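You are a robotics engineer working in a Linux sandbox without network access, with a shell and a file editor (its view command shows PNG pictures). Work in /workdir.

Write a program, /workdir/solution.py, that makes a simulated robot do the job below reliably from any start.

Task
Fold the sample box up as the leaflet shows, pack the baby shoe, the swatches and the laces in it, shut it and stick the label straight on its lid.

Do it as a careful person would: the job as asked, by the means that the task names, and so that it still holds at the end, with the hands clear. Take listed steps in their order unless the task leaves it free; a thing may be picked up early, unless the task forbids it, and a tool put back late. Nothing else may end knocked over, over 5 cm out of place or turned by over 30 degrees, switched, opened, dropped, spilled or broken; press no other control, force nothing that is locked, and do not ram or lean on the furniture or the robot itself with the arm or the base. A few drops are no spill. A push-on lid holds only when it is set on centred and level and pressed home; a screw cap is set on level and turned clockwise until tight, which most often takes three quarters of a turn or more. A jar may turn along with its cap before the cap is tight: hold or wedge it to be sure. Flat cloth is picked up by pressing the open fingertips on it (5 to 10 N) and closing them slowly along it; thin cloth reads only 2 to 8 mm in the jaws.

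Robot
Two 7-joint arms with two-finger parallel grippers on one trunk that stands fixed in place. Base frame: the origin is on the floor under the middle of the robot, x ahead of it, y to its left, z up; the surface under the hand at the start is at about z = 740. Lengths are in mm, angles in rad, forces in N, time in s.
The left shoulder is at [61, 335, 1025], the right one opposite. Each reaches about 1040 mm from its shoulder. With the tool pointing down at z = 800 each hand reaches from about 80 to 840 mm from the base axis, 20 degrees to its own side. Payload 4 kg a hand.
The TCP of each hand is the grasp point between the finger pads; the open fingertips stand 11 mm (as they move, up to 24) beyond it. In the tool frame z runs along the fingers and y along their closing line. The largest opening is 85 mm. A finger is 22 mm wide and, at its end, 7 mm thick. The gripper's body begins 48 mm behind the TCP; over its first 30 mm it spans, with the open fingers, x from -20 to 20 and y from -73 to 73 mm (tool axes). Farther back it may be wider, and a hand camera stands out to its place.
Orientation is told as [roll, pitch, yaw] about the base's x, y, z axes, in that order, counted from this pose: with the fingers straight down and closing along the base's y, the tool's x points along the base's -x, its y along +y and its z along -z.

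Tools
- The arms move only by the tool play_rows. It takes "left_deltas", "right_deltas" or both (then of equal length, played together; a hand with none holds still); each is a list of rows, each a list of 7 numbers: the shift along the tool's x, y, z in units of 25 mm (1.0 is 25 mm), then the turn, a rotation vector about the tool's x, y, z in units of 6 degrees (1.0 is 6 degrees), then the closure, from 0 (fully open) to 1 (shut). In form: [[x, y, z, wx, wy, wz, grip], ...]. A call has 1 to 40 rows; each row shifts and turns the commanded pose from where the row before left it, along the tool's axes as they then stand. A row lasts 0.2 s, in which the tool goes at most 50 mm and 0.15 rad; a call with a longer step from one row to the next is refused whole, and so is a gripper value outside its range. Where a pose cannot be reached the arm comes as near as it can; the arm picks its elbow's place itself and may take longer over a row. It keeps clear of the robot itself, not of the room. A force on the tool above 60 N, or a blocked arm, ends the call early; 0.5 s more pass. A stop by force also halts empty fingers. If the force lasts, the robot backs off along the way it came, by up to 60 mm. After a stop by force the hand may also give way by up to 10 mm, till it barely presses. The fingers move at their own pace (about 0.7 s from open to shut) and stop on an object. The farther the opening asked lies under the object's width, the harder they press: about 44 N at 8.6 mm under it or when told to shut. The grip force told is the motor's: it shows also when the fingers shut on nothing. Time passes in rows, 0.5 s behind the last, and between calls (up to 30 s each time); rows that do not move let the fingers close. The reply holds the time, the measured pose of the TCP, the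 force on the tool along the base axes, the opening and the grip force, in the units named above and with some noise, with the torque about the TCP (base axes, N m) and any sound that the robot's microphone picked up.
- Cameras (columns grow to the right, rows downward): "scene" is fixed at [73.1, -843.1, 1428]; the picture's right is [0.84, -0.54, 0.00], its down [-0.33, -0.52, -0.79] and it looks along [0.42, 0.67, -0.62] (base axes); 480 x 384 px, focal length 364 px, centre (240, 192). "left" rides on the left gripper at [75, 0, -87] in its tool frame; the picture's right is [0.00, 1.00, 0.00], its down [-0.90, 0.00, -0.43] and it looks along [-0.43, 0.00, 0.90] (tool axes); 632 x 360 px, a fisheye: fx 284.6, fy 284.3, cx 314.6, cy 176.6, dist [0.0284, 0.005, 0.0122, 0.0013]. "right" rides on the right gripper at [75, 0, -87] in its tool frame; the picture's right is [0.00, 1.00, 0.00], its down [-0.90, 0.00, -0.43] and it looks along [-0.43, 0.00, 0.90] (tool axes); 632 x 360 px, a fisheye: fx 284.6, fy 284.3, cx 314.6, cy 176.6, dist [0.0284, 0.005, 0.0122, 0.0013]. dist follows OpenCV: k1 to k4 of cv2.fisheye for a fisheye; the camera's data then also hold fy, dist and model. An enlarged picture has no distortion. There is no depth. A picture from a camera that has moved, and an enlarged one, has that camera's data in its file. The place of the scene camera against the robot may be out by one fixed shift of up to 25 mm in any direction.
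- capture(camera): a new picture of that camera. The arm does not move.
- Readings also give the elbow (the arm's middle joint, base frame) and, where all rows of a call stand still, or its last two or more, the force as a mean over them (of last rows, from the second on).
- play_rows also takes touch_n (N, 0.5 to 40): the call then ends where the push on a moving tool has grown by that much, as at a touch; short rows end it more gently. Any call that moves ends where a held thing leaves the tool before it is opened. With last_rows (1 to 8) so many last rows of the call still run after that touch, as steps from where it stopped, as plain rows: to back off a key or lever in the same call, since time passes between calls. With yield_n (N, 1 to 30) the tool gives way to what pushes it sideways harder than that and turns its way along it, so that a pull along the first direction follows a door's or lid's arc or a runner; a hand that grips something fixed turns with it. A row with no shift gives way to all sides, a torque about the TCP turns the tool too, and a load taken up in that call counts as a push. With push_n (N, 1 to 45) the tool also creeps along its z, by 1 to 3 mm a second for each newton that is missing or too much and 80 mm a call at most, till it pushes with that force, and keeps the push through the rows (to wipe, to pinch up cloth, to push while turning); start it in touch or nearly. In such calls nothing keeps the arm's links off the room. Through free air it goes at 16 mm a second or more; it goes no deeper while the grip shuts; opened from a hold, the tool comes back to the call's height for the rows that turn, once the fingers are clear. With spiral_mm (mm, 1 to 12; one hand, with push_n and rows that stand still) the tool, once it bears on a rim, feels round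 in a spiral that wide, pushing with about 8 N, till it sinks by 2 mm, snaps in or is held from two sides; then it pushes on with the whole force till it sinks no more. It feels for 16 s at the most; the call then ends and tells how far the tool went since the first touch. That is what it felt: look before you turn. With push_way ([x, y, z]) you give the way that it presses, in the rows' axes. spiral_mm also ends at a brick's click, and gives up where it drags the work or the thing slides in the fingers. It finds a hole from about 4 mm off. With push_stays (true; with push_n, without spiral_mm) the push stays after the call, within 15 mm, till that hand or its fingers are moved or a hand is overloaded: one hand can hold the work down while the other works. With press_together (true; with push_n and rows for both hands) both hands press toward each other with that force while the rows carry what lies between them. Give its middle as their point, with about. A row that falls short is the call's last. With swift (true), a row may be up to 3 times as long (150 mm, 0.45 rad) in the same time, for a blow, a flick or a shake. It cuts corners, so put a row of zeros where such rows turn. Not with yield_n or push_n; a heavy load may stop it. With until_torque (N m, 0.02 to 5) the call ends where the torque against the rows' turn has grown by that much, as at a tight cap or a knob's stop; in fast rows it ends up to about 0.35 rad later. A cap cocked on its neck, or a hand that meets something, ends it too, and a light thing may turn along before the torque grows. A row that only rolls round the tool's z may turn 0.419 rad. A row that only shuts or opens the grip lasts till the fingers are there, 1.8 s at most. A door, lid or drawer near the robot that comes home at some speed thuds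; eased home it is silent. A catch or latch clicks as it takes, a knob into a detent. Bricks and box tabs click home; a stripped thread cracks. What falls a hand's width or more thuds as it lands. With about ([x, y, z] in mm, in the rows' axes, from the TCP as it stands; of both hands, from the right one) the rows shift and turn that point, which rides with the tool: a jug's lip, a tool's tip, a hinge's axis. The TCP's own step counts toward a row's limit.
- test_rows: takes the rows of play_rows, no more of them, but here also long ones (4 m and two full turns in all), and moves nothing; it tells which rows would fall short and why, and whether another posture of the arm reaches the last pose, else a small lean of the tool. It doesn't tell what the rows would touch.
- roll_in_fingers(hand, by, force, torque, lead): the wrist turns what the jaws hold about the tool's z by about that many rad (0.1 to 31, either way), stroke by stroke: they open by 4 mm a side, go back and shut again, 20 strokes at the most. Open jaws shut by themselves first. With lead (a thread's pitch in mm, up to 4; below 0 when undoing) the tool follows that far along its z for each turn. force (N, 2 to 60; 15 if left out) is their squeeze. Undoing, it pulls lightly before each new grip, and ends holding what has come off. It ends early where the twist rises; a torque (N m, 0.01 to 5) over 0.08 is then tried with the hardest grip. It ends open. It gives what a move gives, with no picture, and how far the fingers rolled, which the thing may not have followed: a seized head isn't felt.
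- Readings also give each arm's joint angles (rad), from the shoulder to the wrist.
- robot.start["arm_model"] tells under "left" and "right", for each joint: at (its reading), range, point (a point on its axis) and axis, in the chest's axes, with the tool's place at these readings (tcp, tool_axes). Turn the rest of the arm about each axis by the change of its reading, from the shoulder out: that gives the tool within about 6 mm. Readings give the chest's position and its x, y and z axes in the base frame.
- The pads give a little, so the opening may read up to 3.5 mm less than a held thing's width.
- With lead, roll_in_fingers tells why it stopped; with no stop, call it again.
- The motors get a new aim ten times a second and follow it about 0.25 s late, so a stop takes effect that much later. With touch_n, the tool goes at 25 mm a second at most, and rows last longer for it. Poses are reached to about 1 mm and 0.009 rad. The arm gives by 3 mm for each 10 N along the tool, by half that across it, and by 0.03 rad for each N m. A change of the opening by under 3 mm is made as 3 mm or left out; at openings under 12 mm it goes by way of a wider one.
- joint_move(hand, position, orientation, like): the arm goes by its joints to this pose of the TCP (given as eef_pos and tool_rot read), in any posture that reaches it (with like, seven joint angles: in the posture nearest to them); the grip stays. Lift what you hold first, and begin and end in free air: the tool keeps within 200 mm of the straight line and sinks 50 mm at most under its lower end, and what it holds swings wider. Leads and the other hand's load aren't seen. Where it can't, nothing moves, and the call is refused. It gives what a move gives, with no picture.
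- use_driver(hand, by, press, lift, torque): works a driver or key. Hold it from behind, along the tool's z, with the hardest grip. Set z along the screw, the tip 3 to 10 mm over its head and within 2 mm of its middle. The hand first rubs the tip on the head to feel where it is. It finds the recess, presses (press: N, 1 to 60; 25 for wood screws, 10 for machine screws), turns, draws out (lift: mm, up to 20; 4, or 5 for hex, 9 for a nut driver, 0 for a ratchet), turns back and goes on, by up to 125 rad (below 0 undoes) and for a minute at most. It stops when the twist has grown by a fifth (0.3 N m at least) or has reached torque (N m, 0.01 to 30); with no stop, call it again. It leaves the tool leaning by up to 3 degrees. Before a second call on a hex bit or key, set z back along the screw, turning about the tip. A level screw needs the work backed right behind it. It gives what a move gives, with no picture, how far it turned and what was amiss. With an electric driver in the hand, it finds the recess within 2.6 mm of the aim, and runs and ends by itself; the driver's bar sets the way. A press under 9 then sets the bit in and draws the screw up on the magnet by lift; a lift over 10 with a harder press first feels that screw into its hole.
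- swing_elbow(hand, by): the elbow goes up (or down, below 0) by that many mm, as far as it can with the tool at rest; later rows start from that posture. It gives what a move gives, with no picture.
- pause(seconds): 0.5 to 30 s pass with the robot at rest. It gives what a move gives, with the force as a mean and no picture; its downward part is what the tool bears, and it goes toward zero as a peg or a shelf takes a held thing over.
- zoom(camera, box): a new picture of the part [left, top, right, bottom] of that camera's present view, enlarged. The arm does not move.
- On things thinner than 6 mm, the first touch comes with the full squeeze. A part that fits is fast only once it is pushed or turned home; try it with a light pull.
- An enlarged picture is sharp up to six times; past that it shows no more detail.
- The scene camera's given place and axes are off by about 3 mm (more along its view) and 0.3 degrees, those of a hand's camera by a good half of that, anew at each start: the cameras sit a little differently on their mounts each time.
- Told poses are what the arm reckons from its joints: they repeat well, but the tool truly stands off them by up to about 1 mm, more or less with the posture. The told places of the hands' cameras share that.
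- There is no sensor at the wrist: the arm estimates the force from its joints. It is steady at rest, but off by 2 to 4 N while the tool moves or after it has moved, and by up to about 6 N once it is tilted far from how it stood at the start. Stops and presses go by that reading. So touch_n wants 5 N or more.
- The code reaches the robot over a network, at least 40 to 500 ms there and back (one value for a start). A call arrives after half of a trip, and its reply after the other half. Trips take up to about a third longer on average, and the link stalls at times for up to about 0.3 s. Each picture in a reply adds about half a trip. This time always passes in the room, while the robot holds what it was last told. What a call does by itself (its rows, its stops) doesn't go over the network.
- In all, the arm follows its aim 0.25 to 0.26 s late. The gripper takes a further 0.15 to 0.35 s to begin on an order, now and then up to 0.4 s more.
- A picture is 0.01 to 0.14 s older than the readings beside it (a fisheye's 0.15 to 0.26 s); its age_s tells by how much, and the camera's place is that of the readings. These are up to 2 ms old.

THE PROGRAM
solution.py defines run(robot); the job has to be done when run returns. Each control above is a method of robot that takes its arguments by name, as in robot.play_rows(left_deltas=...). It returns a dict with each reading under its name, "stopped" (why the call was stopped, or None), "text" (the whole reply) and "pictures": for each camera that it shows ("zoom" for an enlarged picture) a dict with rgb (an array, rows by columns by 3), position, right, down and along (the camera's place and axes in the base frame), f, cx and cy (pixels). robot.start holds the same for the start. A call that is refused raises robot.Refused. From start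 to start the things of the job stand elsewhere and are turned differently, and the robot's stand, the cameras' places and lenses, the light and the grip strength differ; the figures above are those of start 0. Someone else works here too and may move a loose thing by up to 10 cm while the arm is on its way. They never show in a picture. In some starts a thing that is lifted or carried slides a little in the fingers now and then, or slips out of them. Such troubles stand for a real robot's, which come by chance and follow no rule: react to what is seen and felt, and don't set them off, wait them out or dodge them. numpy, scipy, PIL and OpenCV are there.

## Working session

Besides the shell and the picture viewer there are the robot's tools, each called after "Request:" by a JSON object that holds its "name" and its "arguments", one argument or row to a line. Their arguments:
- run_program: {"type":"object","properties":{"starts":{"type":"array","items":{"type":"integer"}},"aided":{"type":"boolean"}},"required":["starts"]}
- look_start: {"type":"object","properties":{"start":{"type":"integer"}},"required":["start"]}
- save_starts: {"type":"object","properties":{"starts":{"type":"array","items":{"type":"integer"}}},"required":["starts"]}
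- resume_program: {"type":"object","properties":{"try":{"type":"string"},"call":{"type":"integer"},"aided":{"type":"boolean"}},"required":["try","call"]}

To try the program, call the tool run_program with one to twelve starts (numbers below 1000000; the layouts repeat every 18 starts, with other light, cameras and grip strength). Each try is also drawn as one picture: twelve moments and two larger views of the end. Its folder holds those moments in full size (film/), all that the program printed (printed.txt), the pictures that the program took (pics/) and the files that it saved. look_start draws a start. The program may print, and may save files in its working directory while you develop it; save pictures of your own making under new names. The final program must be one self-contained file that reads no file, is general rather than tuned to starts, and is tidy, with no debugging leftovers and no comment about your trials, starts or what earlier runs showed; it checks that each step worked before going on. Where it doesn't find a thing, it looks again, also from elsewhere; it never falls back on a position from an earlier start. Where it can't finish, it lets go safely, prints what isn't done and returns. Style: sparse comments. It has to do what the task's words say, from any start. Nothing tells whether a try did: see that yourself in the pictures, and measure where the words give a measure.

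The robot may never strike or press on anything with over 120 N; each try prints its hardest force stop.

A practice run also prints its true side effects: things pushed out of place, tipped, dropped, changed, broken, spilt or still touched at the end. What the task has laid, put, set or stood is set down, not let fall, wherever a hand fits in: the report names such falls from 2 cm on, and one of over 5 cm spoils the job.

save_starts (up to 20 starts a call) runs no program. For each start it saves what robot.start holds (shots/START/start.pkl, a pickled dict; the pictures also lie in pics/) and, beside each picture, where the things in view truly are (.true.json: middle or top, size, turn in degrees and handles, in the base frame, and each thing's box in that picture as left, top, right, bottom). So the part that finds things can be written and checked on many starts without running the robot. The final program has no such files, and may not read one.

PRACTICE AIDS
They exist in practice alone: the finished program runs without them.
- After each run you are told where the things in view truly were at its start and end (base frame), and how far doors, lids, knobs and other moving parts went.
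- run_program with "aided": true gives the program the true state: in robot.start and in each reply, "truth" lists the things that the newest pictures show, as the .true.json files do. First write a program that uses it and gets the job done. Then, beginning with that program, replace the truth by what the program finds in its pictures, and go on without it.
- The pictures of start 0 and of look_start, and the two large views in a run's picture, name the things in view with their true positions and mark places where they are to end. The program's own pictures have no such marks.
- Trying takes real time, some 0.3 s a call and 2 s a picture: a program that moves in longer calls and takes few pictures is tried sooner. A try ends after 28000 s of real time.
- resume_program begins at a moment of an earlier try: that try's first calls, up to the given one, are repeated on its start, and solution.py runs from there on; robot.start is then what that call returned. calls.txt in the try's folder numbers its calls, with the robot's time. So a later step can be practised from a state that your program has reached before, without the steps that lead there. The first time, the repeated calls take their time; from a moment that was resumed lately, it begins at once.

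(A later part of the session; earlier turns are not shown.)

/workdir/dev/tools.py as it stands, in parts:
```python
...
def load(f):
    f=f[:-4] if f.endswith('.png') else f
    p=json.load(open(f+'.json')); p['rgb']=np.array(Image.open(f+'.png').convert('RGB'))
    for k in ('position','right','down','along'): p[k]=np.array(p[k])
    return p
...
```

```bash
cd /workdir; ls; ls dev runs; cat dev/base.py; cat dev/dbg.py; cat dev/e4.py
```

```text
__pycache__
dev
pics
runs
shots
solution.py
start0
tmp
dev:
base.py
dbg.py
e1.py
e2.py
e3.py
e4.py
mk.sh
mont.py
tools.py

runs:
002_start2
003_start1
004_start1
005_start12
006_start1
007_start1
008_start1
009_start10
010_start10
011_start10
012_start10
013_start1
013_start14
013_start16
import math
import numpy as np
import cv2
from scipy.spatial.transform import Rotation as Rot

R0 = np.diag([-1.0, 1.0, -1.0])
TABLE = 740.0
HANDS = ('left', 'right')


def V(*a):
    return np.array(a, float)


def unit(v):
    v = np.asarray(v, float)
    return v / np.linalg.norm(v)


def rx(d):
    return Rot.from_euler('x', d, degrees=True).as_matrix()


def ry(d):
    return Rot.from_euler('y', d, degrees=True).as_matrix()


def rz(d):
    return Rot.from_euler('z', d, degrees=True).as_matrix()


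def rotvec(R):
    return Rot.from_matrix(R).as_rotvec()


def project(pic, P):
    P = np.asarray(P, float) - np.asarray(pic['position'])
    x, y, z = P @ np.asarray(pic['right']), P @ np.asarray(pic['down']), P @ np.asarray(pic['along'])
    if pic.get('model') == 'fisheye':
        r = np.maximum(np.hypot(x, y), 1e-9)
        t = np.arctan2(r, z)
        k, t2 = pic['dist'], t * t
        s = t * (1 + t2 * (k[0] + t2 * (k[1] + t2 * (k[2] + t2 * k[3])))) / r
    else:
        s = 1 / np.maximum(z, 1e-6)
    return np.stack([pic['cx'] + pic['f'] * x * s, pic['cy'] + pic.get('fy', pic['f']) * y * s], -1)


def ray(pic, uv):
    uv = np.asarray(uv, float)
    x = (uv[..., 0] - pic['cx']) / pic['f']
    y = (uv[..., 1] - pic['cy']) / pic.get('fy', pic['f'])
    z = np.ones_like(x)
    if pic.get('model') == 'fisheye':
        d = np.maximum(np.hypot(x, y), 1e-9)
        t, k = d.copy(), pic['dist']
        for _ in range(12):
            t2 = t * t
            t = d / (1 + t2 * (k[0] + t2 * (k[1] + t2 * (k[2] + t2 * k[3]))))
        x, y, z = x / d * np.sin(t), y / d * np.sin(t), np.cos(t)
    d = x[..., None] * np.asarray(pic['right']) + y[..., None] * np.asarray(pic['down']) + z[..., None] * np.asarray(pic['along'])
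    return d / np.linalg.norm(d, axis=-1, keepdims=True)


def on_plane(pic, uv, z):
    d, c = ray(pic, uv), np.asarray(pic['position'])
    return c + d * ((z - c[2]) / d[..., 2])[..., None]


def tip_len(g):
    """How far the fingertips stand beyond the TCP at closure g."""
    return float(np.interp(g, [0, 0.25, 0.5, 0.75, 1], [10.8, 17.6, 21.6, 23.5, 23.8]))


class Arms:
    def __init__(self, robot):
        self.robot = robot
        self.last = robot.start
        self.grip = {h: min(1.0, max(0.0, 1 - robot.start[h + '_gripper_width'] / 85.0)) for h in HANDS}
        self.aim = {h: self.pose(h) for h in HANDS}

    def pose(self, h):
        return V(*self.last[h + '_eef_pos']), Rot.from_euler('xyz', self.last[h + '_tool_rot']).as_matrix() @ R0

    def force(self, h):
        return V(*self.last[h + '_wrist_force'])

    def width(self, h):
        return self.last[h + '_gripper_width']

    def rows(self, h, way, speed, turn):
        p, R = self.aim[h]
        g = self.grip[h]
        out = []
        for w in way:
            q = p if w[0] is None else np.asarray(w[0], float)
            S = R if len(w) < 2 or w[1] is None else w[1]
            g = g if len(w) < 3 or w[2] is None else w[2]
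            rv = rotvec(R.T @ S)
            n = max(1, math.ceil(np.linalg.norm(q - p) / speed - 1e-6), math.ceil(np.linalg.norm(rv) / turn - 1e-6))
            step, d = Rot.from_rotvec(rv / n).as_matrix(), (q - p) / n
            for _ in range(n):
                row = [*map(float, R.T @ d / 25), *map(float, rv / n / math.radians(6)), float(g)]
                p, R = p + d, R @ step
                out.append((row, p, R))
        return out

    def go(self, left=None, right=None, speed=40.0, turn=0.14, **kw):
        ways = {h: w for h, w in zip(HANDS, (left, right)) if w is not None}
        rows = {h: self.rows(h, w, speed, turn) for h, w in ways.items()}
        n = max(len(r) for r in rows.values())
        for h, r in rows.items():
            r += [([0.0] * 6 + [r[-1][0][6]], *r[-1][1:])] * (n - len(r))
        for i in range(0, n, 40):
            self.last = self.robot.play_rows(**{h + '_deltas': [x[0] for x in r[i:i + 40]] for h, r in rows.items()}, **kw)
            for h, r in rows.items():
                row, p, R = r[min(n, i + 40) - 1]
                self.grip[h] = row[6]
                self.aim[h] = self.pose(h) if self.last['stopped'] or 'push_n' in kw else (p, R)
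            if self.last['stopped']:
                break
        return self.last['stopped']


SHORT = {'front wall': 'F', 'back wall': 'B', 'lid': 'Lid', 'tuck flap': 'T', 'left front ear': 'LFe', 'left back ear': 'LBe',
         'right front ear': 'RFe', 'right back ear': 'RBe', 'left outer wall': 'LO', 'left wall top': 'LT', 'left inner wall': 'LI',
         'right outer wall': 'RO', 'right wall top': 'RT', 'right inner wall': 'RI', 'left lid wing': 'LW', 'right lid wing': 'RW'}


def truth(r):
    return {t['name']: t for t in r.get('truth', [])}


def log(A, tag='', hands=HANDS, B=None):
    T = truth(A.last)
    s = '%s t%.0f' % (tag, A.last['t'])
    for h in hands:
        p, f = A.pose(h)[0], A.force(h)
        if B is not None:
            p, f = B[1].T @ (p - B[0]), B[1].T @ f
        s += ' %s[%.1f %.1f %.1f] f[%.0f %.0f %.0f] w%.0f' % (h[0], *p, *f, A.width(h))
    if 'sample box' in T:
        b = T['sample box']
        s += ' box%d,%d,%d,%d/%d' % (*b['centre'], b['yaw'] + 90, b['tilt'])
    s += ' ' + ' '.join('%s%.0f' % (v, T['sample box ' + k]['now']) for k, v in SHORT.items() if 'sample box ' + k in T and abs(T['sample box ' + k]['now']) > 0.4)
    if A.last['stopped']:
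        s += ' STOP:' + str(A.last['stopped'])[:80]
    for ln in A.last['text'].split('\n'):
        if not ln.startswith(('t:', 'left_', 'right_', 'chest', 'left joints', 'right joints')):
            s += ' |' + ln[:100]
    print(s)


def axis_rot(k, d):
    return Rot.from_rotvec(unit(k) * math.radians(d)).as_matrix()


def run(robot):
    A = Arms(robot)
    Z = V(0, 0, 1)
    def frame():
        b = truth(A.last)['sample box']
        return V(*b['centre'][:2], 740), rz(b['yaw'] + 90)
    c, Rb = B = frame()
    W = lambda u, v, w: c + Rb @ V(u, v, w)
    cs = lambda a: (math.cos(math.radians(a)), math.sin(math.radians(a)))
    def see(h, n):
        for cam in (h, 'scene', 'left' if h == 'right' else 'right'):
            if 'sample box ' + n in truth(robot.capture(camera=cam)):
                return
        print('not listed', n)
    def one_hand(h, name, hinge, e, L, yaw, press, s=14):
        c, Rb = B = frame()
        H = c + Rb @ V(*hinge, 0); e = Rb @ V(*e, 0)
        k = np.cross(e, Z)
        R1 = Rb @ rz(yaw) @ R0
        def pose(lean, w, sink, shift=0):
            R = axis_rot(k, lean) @ R1
            g = 1 - w / 85
            ey = axis_rot(k, lean) @ e
            heel = H - e * (s + 6.5 - shift) + Z * (2.8 - sink)
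            return (heel + ey * (6.5 + w / 2) - R[:, 2] * tip_len(g), R, g)
        p, R, g = pose(-1.8, 85, 0)
        A.go(**{h: [(p + Z * 70, R, 0)]})
        see(h, name)
        A.go(**{h: [(p + Z * 4, R, 0)]}, speed=20)
        A.go(**{h: [pose(-1.8, 85, press * 0.4)]}, speed=4)
        log(A, 'down', [h], B=B)
        A.go(**{h: [pose(-1.8, L + s - 2.5, press * 0.4)] * 4}, speed=4)
        log(A, 'pinch', [h], B=B)
        print('  ff', A.last[h + '_finger_force'])
        for seg in ((4, 8, 12), (18, 24, 30), (40, 50, 60)):
            way = []
            for a in seg:
                x, z = s + L * cs(a)[0], L * cs(a)[1] - 2.8
                way.append(pose(math.degrees(math.atan2(z, x)), math.hypot(x, z) - 2.5 - a / 20, press * 0.4))
            A.go(**{h: way}, speed=10, turn=0.07)
            log(A, 'a%d' % a, [h], B=B)
        p, R, g = A.aim[h] + (A.grip[h],)
        A.go(**{h: [(p + Z * 8, R, 0)] * 5 + [(p + Z * 90, R, 0)]}, speed=20)
        log(A, 'rel', [h], B=B)
        A.go(**{h: [(p + Z * 200, R1, 0)]})
    def hold(h, u, v, R, g, n, bias):
        p = W(u, v, 2.8) - R[:, 2] * tip_len(g)
        A.go(**{h: [(p + Z * 60, R, g), (p + Z * 6, R, g)]})
        A.go(**{h: [(p - Z * n * 0.4, R, g)]}, speed=5)
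        for _ in range(2):
            f = A.force(h)
            d = (f - Rb @ V(*bias, 0)) * V(0.4, 0.4, 0)
            A.go(**{h: [(A.aim[h][0] + d,), (None,), (None,)]}, speed=5)
            log(A, 'hold', [h], B=B)
    def two_hand(h, name, hinge, e, L, yaw, pre, angs, turnf=0.0):
        c, Rb = B = frame()
        H = c + Rb @ V(*hinge, 1.4); e = Rb @ V(*e, 0)
        k = np.cross(e, Z)
        R1 = Rb @ rz(yaw) @ R0
        def pose(a, r, dz=0):
            Q = axis_rot(k, a); T = axis_rot(k, a * turnf)
            R = T @ R1
            return (H + Q @ (e * r - Z * (1.4 - dz)) + T @ e * 6.5 - R[:, 2] * 23.8, R, 1)
        p, R, g = pose(0, L + 6)
        A.go(**{h: [(p + Z * 60, R, 1), (p + Z * 5, R, 1)]})
        see(h, name)
        A.go(**{h: [pose(0, L + 6, -0.4), pose(0, L - pre(0), -0.4)]}, speed=3)
        log(A, 'push', B=B)
        for seg in angs:
            A.go(**{h: [pose(a, L - pre(a)) for a in seg]}, speed=8)
            log(A, 'a%d' % seg[-1], [h], B=B)
        p = A.aim[h][0]
        A.go(**{h: [(p + Z * 20,), (p + Z * 60,)]}, speed=20)
        log(A, 'rel', [h], B=B)
    x = int(c[0])
    if x == 467:
        one_hand('right', 'front wall', (-64, -40), (-1, 0), 67.5, 90, 20)
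        one_hand('right', 'tuck flap', (256, 0), (1, 0), 62, 90, 20)
    elif x == 499:
        hold('left', 30, 30, Rb @ rz(0) @ R0, 0.3, 35, (6, 0))
        two_hand('right', 'front wall', (-64, -40), (-1, 0), 67.5, 90, lambda a: 9, [(3, 6, 10, 15), (22, 30, 38), (46, 54, 62), (70, 78)])
    elif x == 439:
        hold('right', 0, -20, Rb @ rz(90) @ R0, 0.2, 25, (0, -3))
        two_hand('left', 'left outer wall', (0, 93.3), (0, 1), 141, 0, lambda a: 4 + a * 0.06, [(2, 4, 7, 10), (15, 20, 25), (30, 35, 40), (46, 52, 60)])
```

View /workdir/start0/pics/000_scene.png

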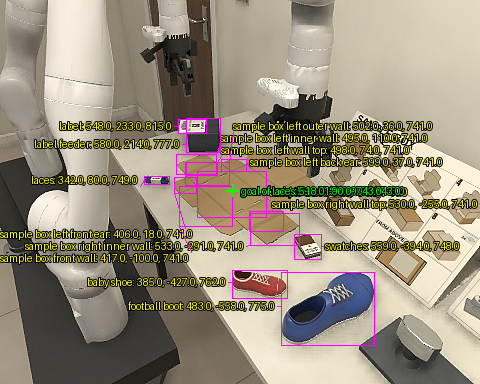

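```bash
cd /workdir; ls runs/002_start2 runs/002_start2/pics runs/003_start1 runs/003_start1/pics tmp shots/0 shots/0/pics; cat dev/tools.py; cat dev/mont.py; cat dev/mk.sh
```

```text
runs/002_start2:
calls.txt
film
film.png
pics
printed.txt
solution.py

runs/002_start2/pics:
000_left.json
000_left.png
000_right.json
000_right.png
000_scene.json
000_scene.png
001_zoom.json
001_zoom.png
002_zoom.json
002_zoom.png
003_zoom.json
003_zoom.png
004_zoom.json
004_zoom.png
005_zoom.json
005_zoom.png
006_zoom.json
006_zoom.png
007_zoom.json
007_zoom.png
008_zoom.json
008_zoom.png

runs/003_start1:
calls.txt
film
film.png
pics
printed.txt
solution.py

runs/003_start1/pics:
000_left.json
000_left.png
000_right.json
000_right.png
000_scene.json
000_scene.png
003_zoom.json
003_zoom.png
004_left.json
004_left.png
007_zoom.json
007_zoom.png
008_left.json
008_left.png
010_zoom.json
010_zoom.png
011_left.json
011_left.png
014_zoom.json
014_zoom.png
015_left.json
015_left.png
017_zoom.json
017_zoom.png
018_left.json
018_left.png
020_zoom.json
020_zoom.png
021_left.json
021_left.png
025_left.json
025_left.png
028_left.json
028_left.png
029_zoom.json
029_zoom.png
032_zoom.json
032_zoom.png
035_zoom.json
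035_zoom.png

shots/0:
pics
start.pkl

shots/0/pics:
000_left.json
000_left.png
000_left.true.json
000_right.json
000_right.png
000_right.true.json
000_scene.json
000_scene.png
000_scene.true.json

tmp:
a.png
scenes0.png
scenes1.png
import sys,json,pickle,glob
sys.path.insert(0,'/workdir/dev')
from base import *
from PIL import Image, ImageDraw
def load(f):
    f=f[:-4] if f.endswith('.png') else f
    p=json.load(open(f+'.json')); p['rgb']=np.array(Image.open(f+'.png').convert('RGB'))
    for k in ('position','right','down','along'): p[k]=np.array(p[k])
    return p
def plane(pic,o,ex,ey,xr,yr,s):
    xs=np.arange(xr[0],xr[1],1/s); ys=np.arange(yr[0],yr[1],1/s)
    X,Y=np.meshgrid(xs,ys)
    P=np.asarray(o)+X[...,None]*np.asarray(ex)+Y[...,None]*np.asarray(ey)
    uv=project(pic,P).astype(np.float32)
    return cv2.remap(pic['rgb'],uv[...,0]-.5,uv[...,1]-.5,cv2.INTER_CUBIC)
def grid(img,xr,yr,s,step=20):
    im=Image.fromarray(img); d=ImageDraw.Draw(im,'RGBA')
    for x in range(int(np.ceil(xr[0]/step))*step,int(xr[1]),step):
        d.line([((x-xr[0])*s,0),((x-xr[0])*s,im.height)],fill=(0,0,255,50)); d.text(((x-xr[0])*s+1,0),str(x),fill=(255,0,0))
    for y in range(int(np.ceil(yr[0]/step))*step,int(yr[1]),step):
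        d.line([(0,(y-yr[0])*s),(im.width,(y-yr[0])*s)],fill=(0,0,255,50)); d.text((0,(y-yr[0])*s+1),str(y),fill=(255,0,0))
    return im
import sys,glob
from PIL import Image, ImageDraw
def mont(fs,out,cols=2,scale=1.0):
    ims=[Image.open(f).convert('RGB') for f in fs]
    ims=[i.resize((int(i.width*scale),int(i.height*scale)),Image.LANCZOS) if scale!=1 else i for i in ims]
    w=max(i.width for i in ims);h=max(i.height for i in ims)
    rows=(len(ims)+cols-1)//cols
    W=Image.new('RGB',(w*cols,h*rows))
    for k,(i,f) in enumerate(zip(ims,fs)):
        ImageDraw.Draw(i).text((3,3),f.split('/')[-1][:-4],fill=(255,0,255))
        W.paste(i,(w*(k%cols),h*(k//cols)))
    W.save(out)
if __name__=='__main__':
    cols=int(sys.argv[1]); sc=float(sys.argv[2])
    mont(sys.argv[3:],'/workdir/tmp/a.png',cols,sc)
#!/bin/bash
cd /workdir; cat "$@" > solution.py; python3 -m py_compile solution.py
```

```bash
cd /workdir; python3 dev/mont.py 3 1.0 runs/002_start2/pics/00[1-8]_zoom.png; python3 -c "
import json
for t in json.load(open('shots/0/pics/000_right.true.json')): print(t)
"
```

```text
time_s
things
```

View /workdir/tmp/a.png

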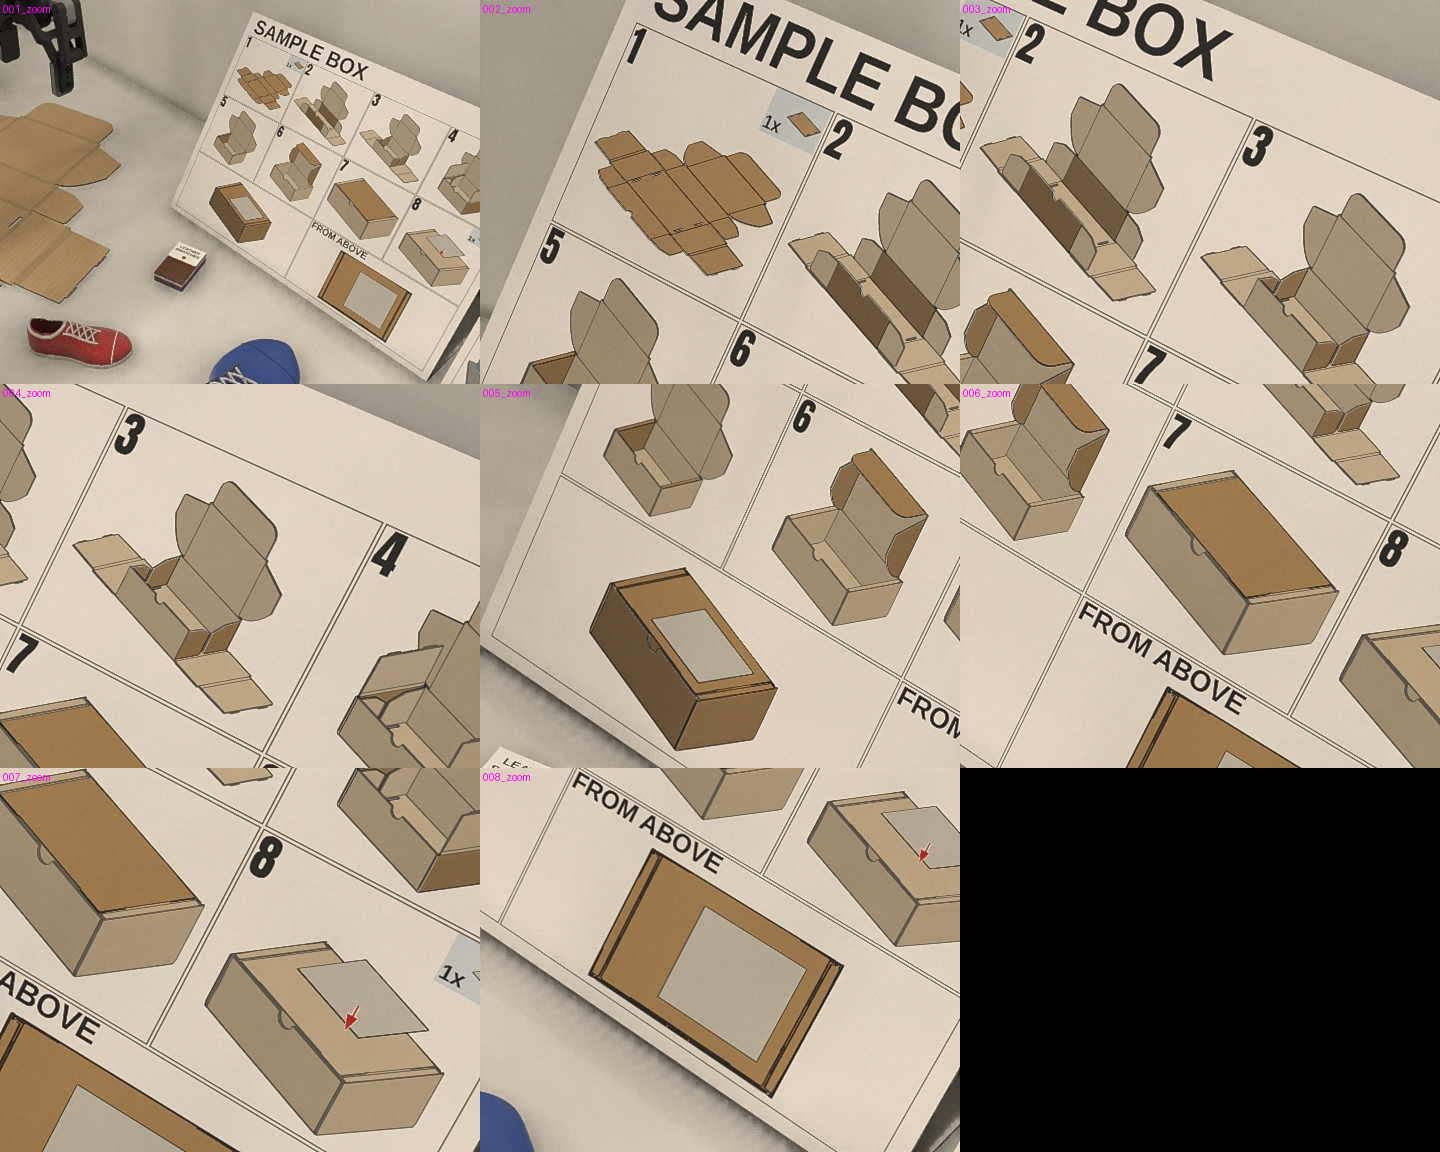

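```bash
cd /workdir; python3 -c "
import json
for f in ('right','left'):
  for t in json.load(open('shots/0/pics/000_%s.true.json'%f))['things']: print(t)
" | cut -c1-420; python3 - <<'E'
import pickle
s=pickle.load(open('/workdir/shots/0/start.pkl','rb'))
print(s.keys())
import pprint
pprint.pprint(s['arm_model'],width=200)
E
```

```text
{'name': 'sample box', 'centre': [514.0, -91.0, 741.0], 'size': [186.0, 128.0, 3.0], 'yaw': -85.0, 'tilt': 0, 'foot_top_z': [740.0, 743.0], 'box': [451, 87, 555, 178]}
{'name': 'baby shoe', 'centre': [385.0, -427.0, 762.0], 'size': [51.0, 125.0, 44.0], 'yaw': -132.0, 'tilt': 0, 'foot_top_z': [740.0, 784.0], 'box': [265, -1, 339, 81]}
{'name': 'sample box inside', 'top': [518.0, -90.0, 743.0], 'size': [142.0, 101.0], 'yaw': -85.0}
{'name': 'swatches', 'centre': [559.0, -394.0, 748.0], 'size': [42.0, 66.0, 17.0], 'yaw': 166.0, 'tilt': 0, 'foot_top_z': [740.0, 757.0], 'box': [299, 142, 351, 182]}
{'name': 'laces', 'centre': [342.0, 80.0, 749.0], 'size': [76.0, 23.0, 18.0], 'yaw': 142.0, 'tilt': 0, 'foot_top_z': [740.0, 757.0], 'box': [572, 25, 616, 79]}
{'name': 'label', 'centre': [548.0, 233.0, 815.0], 'size': [100.0, 92.0, 0.0], 'yaw': -120.0, 'tilt': 0, 'foot_top_z': [814.0, 816.0], 'box': [615, 142, 652, 205]}
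{'name': 'sample box left wall top', 'centre': [498.0, 74.0, 741.0], 'moves': 'turns', 'axis': [1.0, 0.1, 0.0], 'pivot': [498.0, 70.0, 741.0], 'now': 0.0, 'shut_open': [90.0, 0.0], 'box': [559, 100, 582, 165]}
{'name': 'sample box left inner wall', 'centre': [495.0, 110.0, 741.0], 'handles': [[492.0, 136.0, 741.0]], 'moves': 'turns', 'axis': [1.0, 0.1, 0.0], 'pivot': [498.0, 77.0, 741.0], 'now': 0.0, 'shut_open': [90.0, 0.0], 'box': [561, 99, 603, 166]}
{'name': 'sample box left outer wall', 'centre': [502.0, 36.0, 741.0], 'moves': 'turns', 'axis': [1.0, 0.1, 0.0], 'pivot': [505.0, 2.0, 741.0], 'now': 0.0, 'shut_open': [90.0, 0.0], 'box': [534, 94, 581, 170]}
{'name': 'sample box left front ear', 'centre': [406.0, 18.0, 741.0], 'handles': [[408.0, 42.0, 741.0]], 'moves': 'turns', 'axis': [1.0, 0.1, 0.0], 'pivot': [407.0, -11.0, 741.0], 'now': -0.0, 'shut_open': [90.0, 0.0], 'box': [545, 60, 581, 105]}
{'name': 'label feeder', 'centre': [580.0, 214.0, 777.0], 'size': [120.0, 118.0, 75.0], 'yaw': -120.0, 'tilt': 0, 'foot_top_z': [740.0, 815.0], 'box': [573, 141, 644, 227]}
{'name': 'football boot', 'centre': [483.0, -558.0, 775.0], 'size': [97.0, 255.0, 70.0], 'yaw': 90.0, 'tilt': 180, 'foot_top_z': [740.0, 810.0], 'box': [164, 15, 255, 195]}
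{'name': 'sample box left back ear', 'centre': [599.0, 37.0, 741.0], 'handles': [[593.0, 60.0, 741.0]], 'moves': 'turns', 'axis': [1.0, 0.1, 0.0], 'pivot': [604.0, 8.0, 741.0], 'now': 0.0, 'shut_open': [90.0, 0.0], 'box': [530, 167, 558, 200]}
{'name': 'sample box right inner wall', 'centre': [533.0, -291.0, 741.0], 'handles': [[536.0, -317.0, 741.0]], 'moves': 'turns', 'axis': [-1.0, -0.1, 0.0], 'pivot': [530.0, -258.0, 741.0], 'now': 0.0, 'shut_open': [90.0, 0.0], 'box': [369, 102, 417, 182]}
{'name': 'sample box front wall', 'centre': [417.0, -100.0, 741.0], 'moves': 'turns', 'axis': [-0.1, 1.0, 0.0], 'pivot': [450.0, -97.0, 741.0], 'now': 0.0, 'shut_open': [90.0, 0.0], 'box': [456, 43, 562, 112]}
{'name': 'sample box right wall top', 'centre': [530.0, -255.0, 741.0], 'moves': 'turns', 'axis': [-1.0, -0.1, 0.0], 'pivot': [529.0, -251.0, 741.0], 'now': 0.0, 'shut_open': [90.0, 0.0], 'box': [411, 103, 422, 180]}
{'name': 'sample box', 'centre': [514.0, -91.0, 741.0], 'size': [186.0, 128.0, 3.0], 'yaw': -85.0, 'tilt': 0, 'foot_top_z': [740.0, 743.0], 'box': [137, 99, 269, 195]}
{'name': 'baby shoe', 'centre': [385.0, -427.0, 762.0], 'size': [51.0, 125.0, 44.0], 'yaw': -132.0, 'tilt': 0, 'foot_top_z': [740.0, 784.0], 'box': [7, 54, 48, 125]}
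{'name': 'sample box inside', 'top': [518.0, -90.0, 743.0], 'size': [142.0, 101.0], 'yaw': -85.0}
{'name': 'swatches', 'centre': [559.0, -394.0, 748.0], 'size': [42.0, 66.0, 17.0], 'yaw': 166.0, 'tilt': 0, 'foot_top_z': [740.0, 757.0], 'box': [49, 164, 82, 196]}
{'name': 'laces', 'centre': [342.0, 80.0, 749.0], 'size': [76.0, 23.0, 18.0], 'yaw': 142.0, 'tilt': 0, 'foot_top_z': [740.0, 757.0], 'box': [292, -3, 341, 49]}
{'name': 'label', 'centre': [548.0, 233.0, 815.0], 'size': [100.0, 92.0, 0.0], 'yaw': -120.0, 'tilt': 0, 'foot_top_z': [814.0, 816.0], 'box': [382, 148, 478, 235]}
{'name': 'sample box left wall top', 'centre': [498.0, 74.0, 741.0], 'moves': 'turns', 'axis': [1.0, 0.1, 0.0], 'pivot': [498.0, 70.0, 741.0], 'now': 0.0, 'shut_open': [90.0, 0.0], 'box': [303, 96, 317, 179]}
{'name': 'sample box left inner wall', 'centre': [495.0, 110.0, 741.0], 'handles': [[492.0, 136.0, 741.0]], 'moves': 'turns', 'axis': [1.0, 0.1, 0.0], 'pivot': [498.0, 77.0, 741.0], 'now': 0.0, 'shut_open': [90.0, 0.0], 'box': [308, 94, 364, 179]}
{'name': 'sample box left outer wall', 'centre': [502.0, 36.0, 741.0], 'moves': 'turns', 'axis': [1.0, 0.1, 0.0], 'pivot': [505.0, 2.0, 741.0], 'now': 0.0, 'shut_open': [90.0, 0.0], 'box': [252, 94, 313, 185]}
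{'name': 'sample box left front ear', 'centre': [406.0, 18.0, 741.0], 'handles': [[408.0, 42.0, 741.0]], 'moves': 'turns', 'axis': [1.0, 0.1, 0.0], 'pivot': [407.0, -11.0, 741.0], 'now': -0.0, 'shut_open': [90.0, 0.0], 'box': [242, 49, 294, 99]}
{'name': 'label feeder', 'centre': [580.0, 214.0, 777.0], 'size': [120.0, 118.0, 75.0], 'yaw': -120.0, 'tilt': 0, 'foot_top_z': [740.0, 815.0], 'box': [350, 146, 466, 257]}
{'name': 'football boot', 'centre': [483.0, -558.0, 775.0], 'size': [97.0, 255.0, 70.0], 'yaw': 90.0, 'tilt': 180, 'foot_top_z': [740.0, 810.0], 'box': [-32, 69, 46, 203]}
{'name': 'sample box left back ear', 'centre': [599.0, 37.0, 741.0], 'handles': [[593.0, 60.0, 741.0]], 'moves': 'turns', 'axis': [1.0, 0.1, 0.0], 'pivot': [604.0, 8.0, 741.0], 'now': 0.0, 'shut_open': [90.0, 0.0], 'box': [265, 183, 308, 222]}
{'name': 'sample box right inner wall', 'centre': [533.0, -291.0, 741.0], 'handles': [[536.0, -317.0, 741.0]], 'moves': 'turns', 'axis': [-1.0, -0.1, 0.0], 'pivot': [530.0, -258.0, 741.0], 'now': 0.0, 'shut_open': [90.0, 0.0], 'box': [77, 126, 128, 196]}
{'name': 'sample box front wall', 'centre': [417.0, -100.0, 741.0], 'moves': 'turns', 'axis': [-0.1, 1.0, 0.0], 'pivot': [450.0, -97.0, 741.0], 'now': 0.0, 'shut_open': [90.0, 0.0], 'box': [125, 50, 253, 120]}
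{'name': 'sample box right wall top', 'centre': [530.0, -255.0, 741.0], 'moves': 'turns', 'axis': [-1.0, -0.1, 0.0], 'pivot': [529.0, -251.0, 741.0], 'now': 0.0, 'shut_open': [90.0, 0.0], 'box': [103, 126, 130, 195]}
dict_keys(['stopped', 'text', 't', 'left_eef_pos', 'left_tool_rot', 'left_wrist_force', 'left_ft_torque', 'left_gripper_width', 'left_finger_force', 'left_joint angles', 'left_elbow', 'right_eef_pos', 'right_tool_rot', 'right_wrist_force', 'right_ft_torque', 'right_gripper_width', 'right_finger_force', 'right_joint angles', 'right_elbow', 'chest position', 'chest axes', 'pictures', 'arm_model'])
{'left': {'at': [0.26372, 0.43319, -0.4667, 1.40307, 0.1946, 1.35123, 2.40594],
          'axis': [[0.0, 0.0, -1.0], [0.2606, 0.9654, 0.0], [0.4053, -0.1094, 0.9076], [0.627, 0.7558, -0.1889], [0.7236, -0.6548, -0.2182], [0.671, 0.7415, -0.0001], [-0.0003, 0.0002, -1.0]],
          'point': [[60.0, 330.0, -128.4], [61.4, 335.2, 0.0], [148.3, 318.3, 190.9], [229.6, 290.5, 383.1], [376.4, 149.2, 338.8], [452.9, 79.7, 315.7], [452.8, 79.6, 148.3]],
          'range': [[-3.05433, 3.05433], [-2.19911, 2.19911], [-3.05433, 3.05433], [0.03491, 2.53073], [-3.05433, 3.05433], [-2.04204, 2.04204], [-3.05433, 3.05433]],
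          'slides': [False, False, False, False, False, False, False],
          'tcp': [452.7, 79.6, 6.2],
          'tool_axes': [[-1.0, -0.0002, 0.0003], [-0.0002, 1.0, 0.0002], [-0.0003, 0.0002, -1.0]]},
 'right': {'at': [0.59376, 0.42307, 1.16745, 1.55718, -0.39165, 1.42, -2.54015],
           'axis': [[0.0, 0.0, 1.0], [-0.5595, 0.8288, 0.0], [-0.3403, -0.2297, -0.9118], [0.4756, 0.7945, -0.3776], [-0.8157, 0.559, 0.1487], [0.5652, 0.8249, -0.0002], [-0.0012, 0.0011, 1.0]],
           'point': [[60.0, -330.0, -128.4], [63.0, -334.5, 0.0], [138.2, -291.4, 191.8], [212.8, -238.0, 381.3], [385.8, -349.5, 347.9], [472.3, -408.5, 332.1], [472.6, -408.6, 164.6]],
           'range': [[-3.05433, 3.05433], [-2.19911, 2.19911], [-3.05433, 3.05433], [0.03491, 2.53073], [-3.05433, 3.05433], [-2.04204, 2.04204], [-3.05433, 3.05433]],
           'slides': [False, False, False, False, False, False, False],
           'tcp': [472.8, -408.7, 22.6],
           'tool_axes': [[-1.0, -0.0008, -0.0012], [-0.0008, 1.0, -0.0011], [0.0012, -0.0011, -1.0]]}}
```

View /workdir/tmp/scenes0.png

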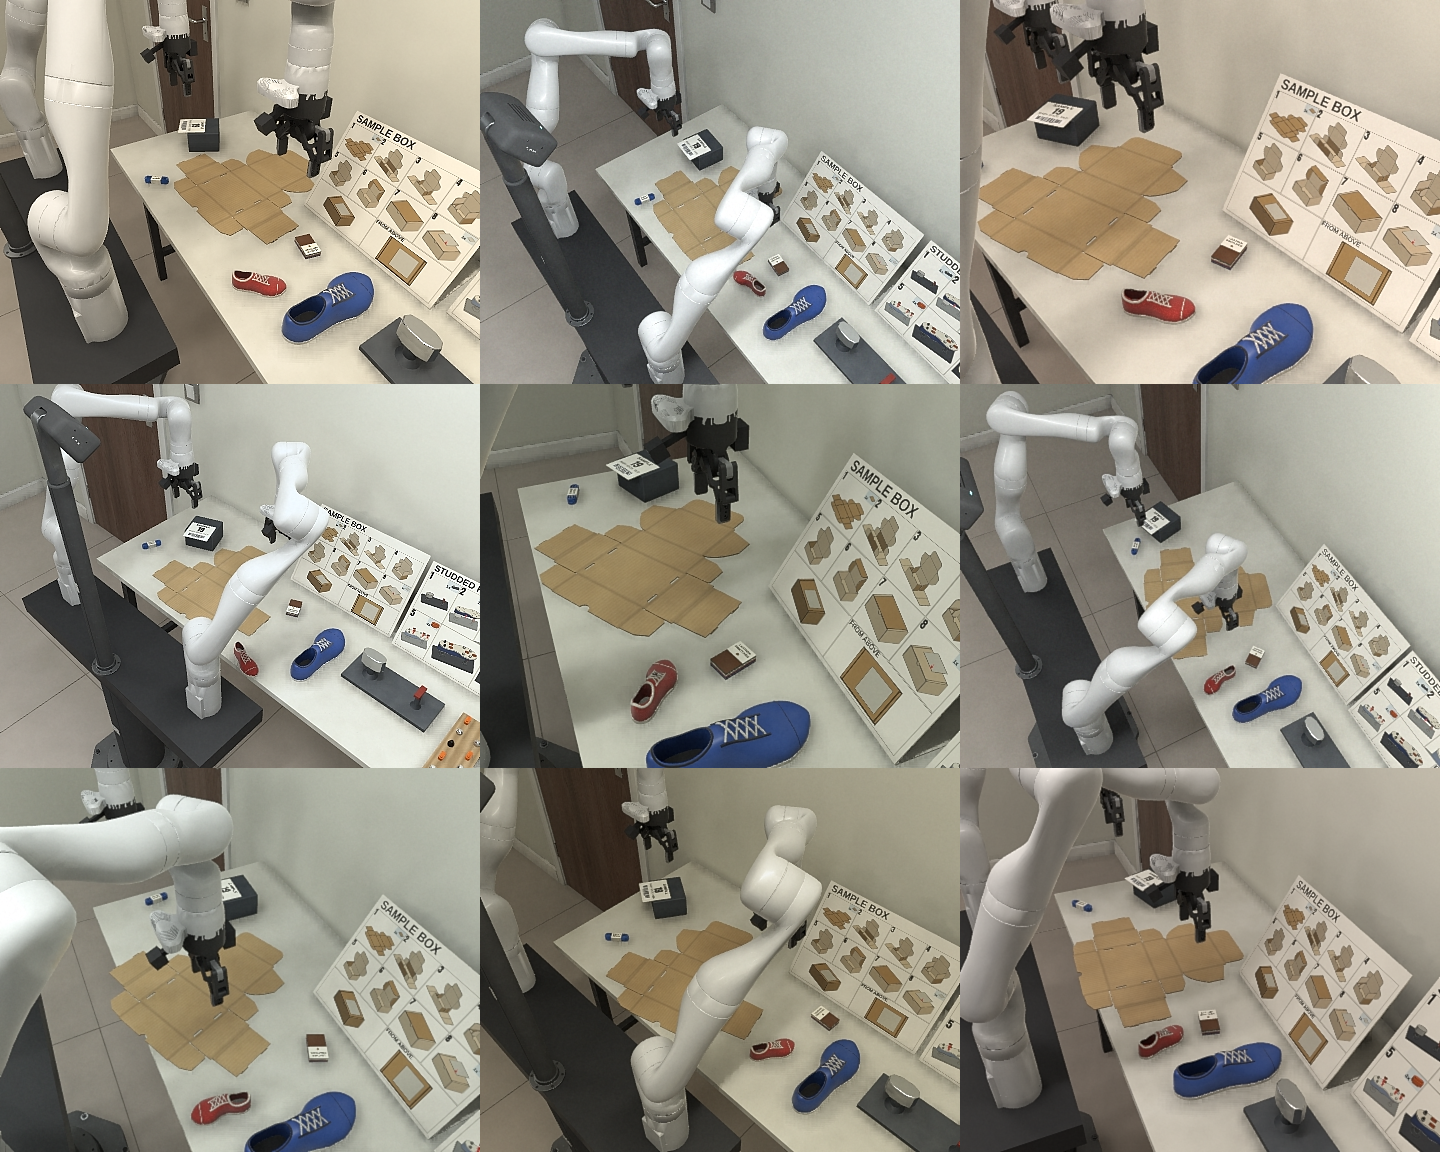

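```bash
cd /workdir; python3 - <<'E'
import json,pickle
for s in range(18):
    T={}
    for c in ('scene','left','right'):
        for t in json.load(open(f'shots/{s}/pics/000_{c}.true.json'))['things']: T[t['name']]=t
    st=pickle.load(open(f'shots/{s}/start.pkl','rb'))
    o='%2d'%s
    for n,k in (('sample box','box'),('baby shoe','shoe'),('swatches','sw'),('laces','lac'),('label feeder','feed'),('football boot','boot')):
        if n in T: o+=' %s %4d,%4d/%4d'%(k,*T[n]['centre'][:2],T[n]['yaw']+(90 if k=='box' else 0))
        else: o+=' %s ?'%k
    o+=' L%d,%d R%d,%d'%(*st['left_eef_pos'][:2],*st['right_eef_pos'][:2])
    print(o, [n for n in T if not n.startswith('sample box') and n not in ('baby shoe','swatches','laces','label feeder','football boot','label')])
E
```

```text
 0 box  514, -91/   5 shoe  385,-427/-132 sw  559,-394/ 166 lac  342,  80/ 142 feed  580, 214/-120 boot  483,-558/  90 L452,79 R473,-408 []
 1 box  467,  71/  -2 shoe  435,-240/  10 sw  554,-245/  -8 lac  346, 261/ 169 feed  644, 311/ -95 boot ? L475,263 R514,-174 []
 2 box  400,  37/  16 shoe  383,-278/-141 sw  564,-266/ -74 lac  315, 320/-136 feed  569, 327/ -62 boot ? L501,208 R420,-187 []
 3 box  384,  -5/   4 shoe  252,-309/ 159 sw  540,-271/ 115 lac  423, 364/ 156 feed  589, 236/ -67 boot ? L435,147 R482,-250 []
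 4 box  404,  -1/  32 shoe  358,-312/ -43 sw  500,-305/ -75 lac  352, 358/  72 feed  537, 331/ -71 boot ? L484,247 R507,-193 ['leaflet']
 5 box  510,  13/ -19 shoe  478,-330/  98 sw  622,-310/ -54 lac  457, 311/  53 feed ? boot  583,-458/  90 L428,168 R526,-241 []
 6 box  490, -49/  21 shoe  459,-343/  76 sw  716,-307/ 154 lac  569, 400/   6 feed ? boot ? L487,240 R494,-227 []
 7 box  369, -43/  15 shoe  396,-361/-121 sw  576,-399/  -3 lac  376, 272/ 129 feed  596, 277/-123 boot ? L511,184 R520,-246 ['leaflet']
 8 box  387,  -6/  -4 shoe  378,-318/ -71 sw  501,-303/ -14 lac  342, 334/ 126 feed ? boot  483,-458/  90 L430,164 R480,-255 ['leaflet']
 9 box  373,  96/  -6 shoe  266,-158/ 166 sw  583,-207/-103 lac  298, 326/ 101 feed  491, 420/ -95 boot ? L481,401 R374,-36 []
10 box  495,  68/ -26 shoe  697,-179/ 101 sw  521,-162/ 102 lac  463, 332/ -10 feed ? boot ? L440,319 R447,-107 []
11 box  408, -93/  11 shoe  317,-336/-110 sw  517,-373/-156 lac  287, 176/ -23 feed ? boot ? L452,79 R467,-276 []
12 box  532,  60/   9 shoe  625,-255/ -11 sw  333,-173/ 163 lac  340, 398/ -23 feed  660, 321/ -94 boot ? L542,314 R531,-113 []
13 box  376, -65/  -4 shoe  333,-393/  62 sw  458,-433/ 109 lac  290, 190/  91 feed  513, 234/-123 boot ? L441,127 R507,-347 ['leaflet']
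14 box  499,  31/   3 shoe  430,-272/  92 sw  657,-300/   6 lac  415, 345/-164 feed  571, 410/ -80 boot ? L525,269 R516,-168 []
15 box  467,  13/  10 shoe  415,-290/-107 sw  553,-280/ 145 lac  466, 316/  51 feed  623, 330/ -86 boot ? L494,226 R492,-229 []
16 box  439,  88/  -9 shoe  424,-257/  57 sw  594,-205/ -57 lac  503, 417/ -94 feed  679, 289/ -97 boot ? L533,327 R523,-145 []
17 box  431, -32/ -14 shoe  469,-397/ -71 sw  608,-370/ 114 lac  359, 310/-166 feed ? boot  483,-508/  90 L444,116 R556,-288 ['leaflet']
```

```bash
cd /workdir; cat runs/013_start14/printed.txt | cut -c1-200; python3 -c "
import mujoco; print(mujoco.__version__)"; nproc; free -g
```

```text
hold t6 l[29.7 29.8 20.8] f[2 1 21] w62 box499,30,741,3/0 
hold t8 l[29.7 29.9 20.7] f[3 1 22] w62 box499,30,741,3/0 
push t14 l[29.7 31.0 20.8] f[4 1 22] w62 r[-136.3 -39.8 24.0] f[-11 -2 5] w0 box499,30,741,3/0 
a15 t15 r[-133.3 -41.4 36.1] f[-9 -3 -2] w0 box500,30,741,4/0 F10
a38 t17 r[-123.9 -41.5 59.3] f[-11 -5 1] w0 box500,30,741,4/0 F32
a62 t19 r[-104.0 -41.0 79.6] f[-10 -5 10] w0 box501,30,741,4/0 F56
a78 t21 r[-86.7 -40.6 88.3] f[-7 -5 13] w0 box501,30,741,4/0 F73
rel t22 r[-84.3 -40.6 142.0] f[2 0 -1] w0 box501,30,741,4/0 F34
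3.10.0
2
               total        used        free      shared  buff/cache   available
Mem:               3           0           3           0           0           3
Swap:              0           0           0
```

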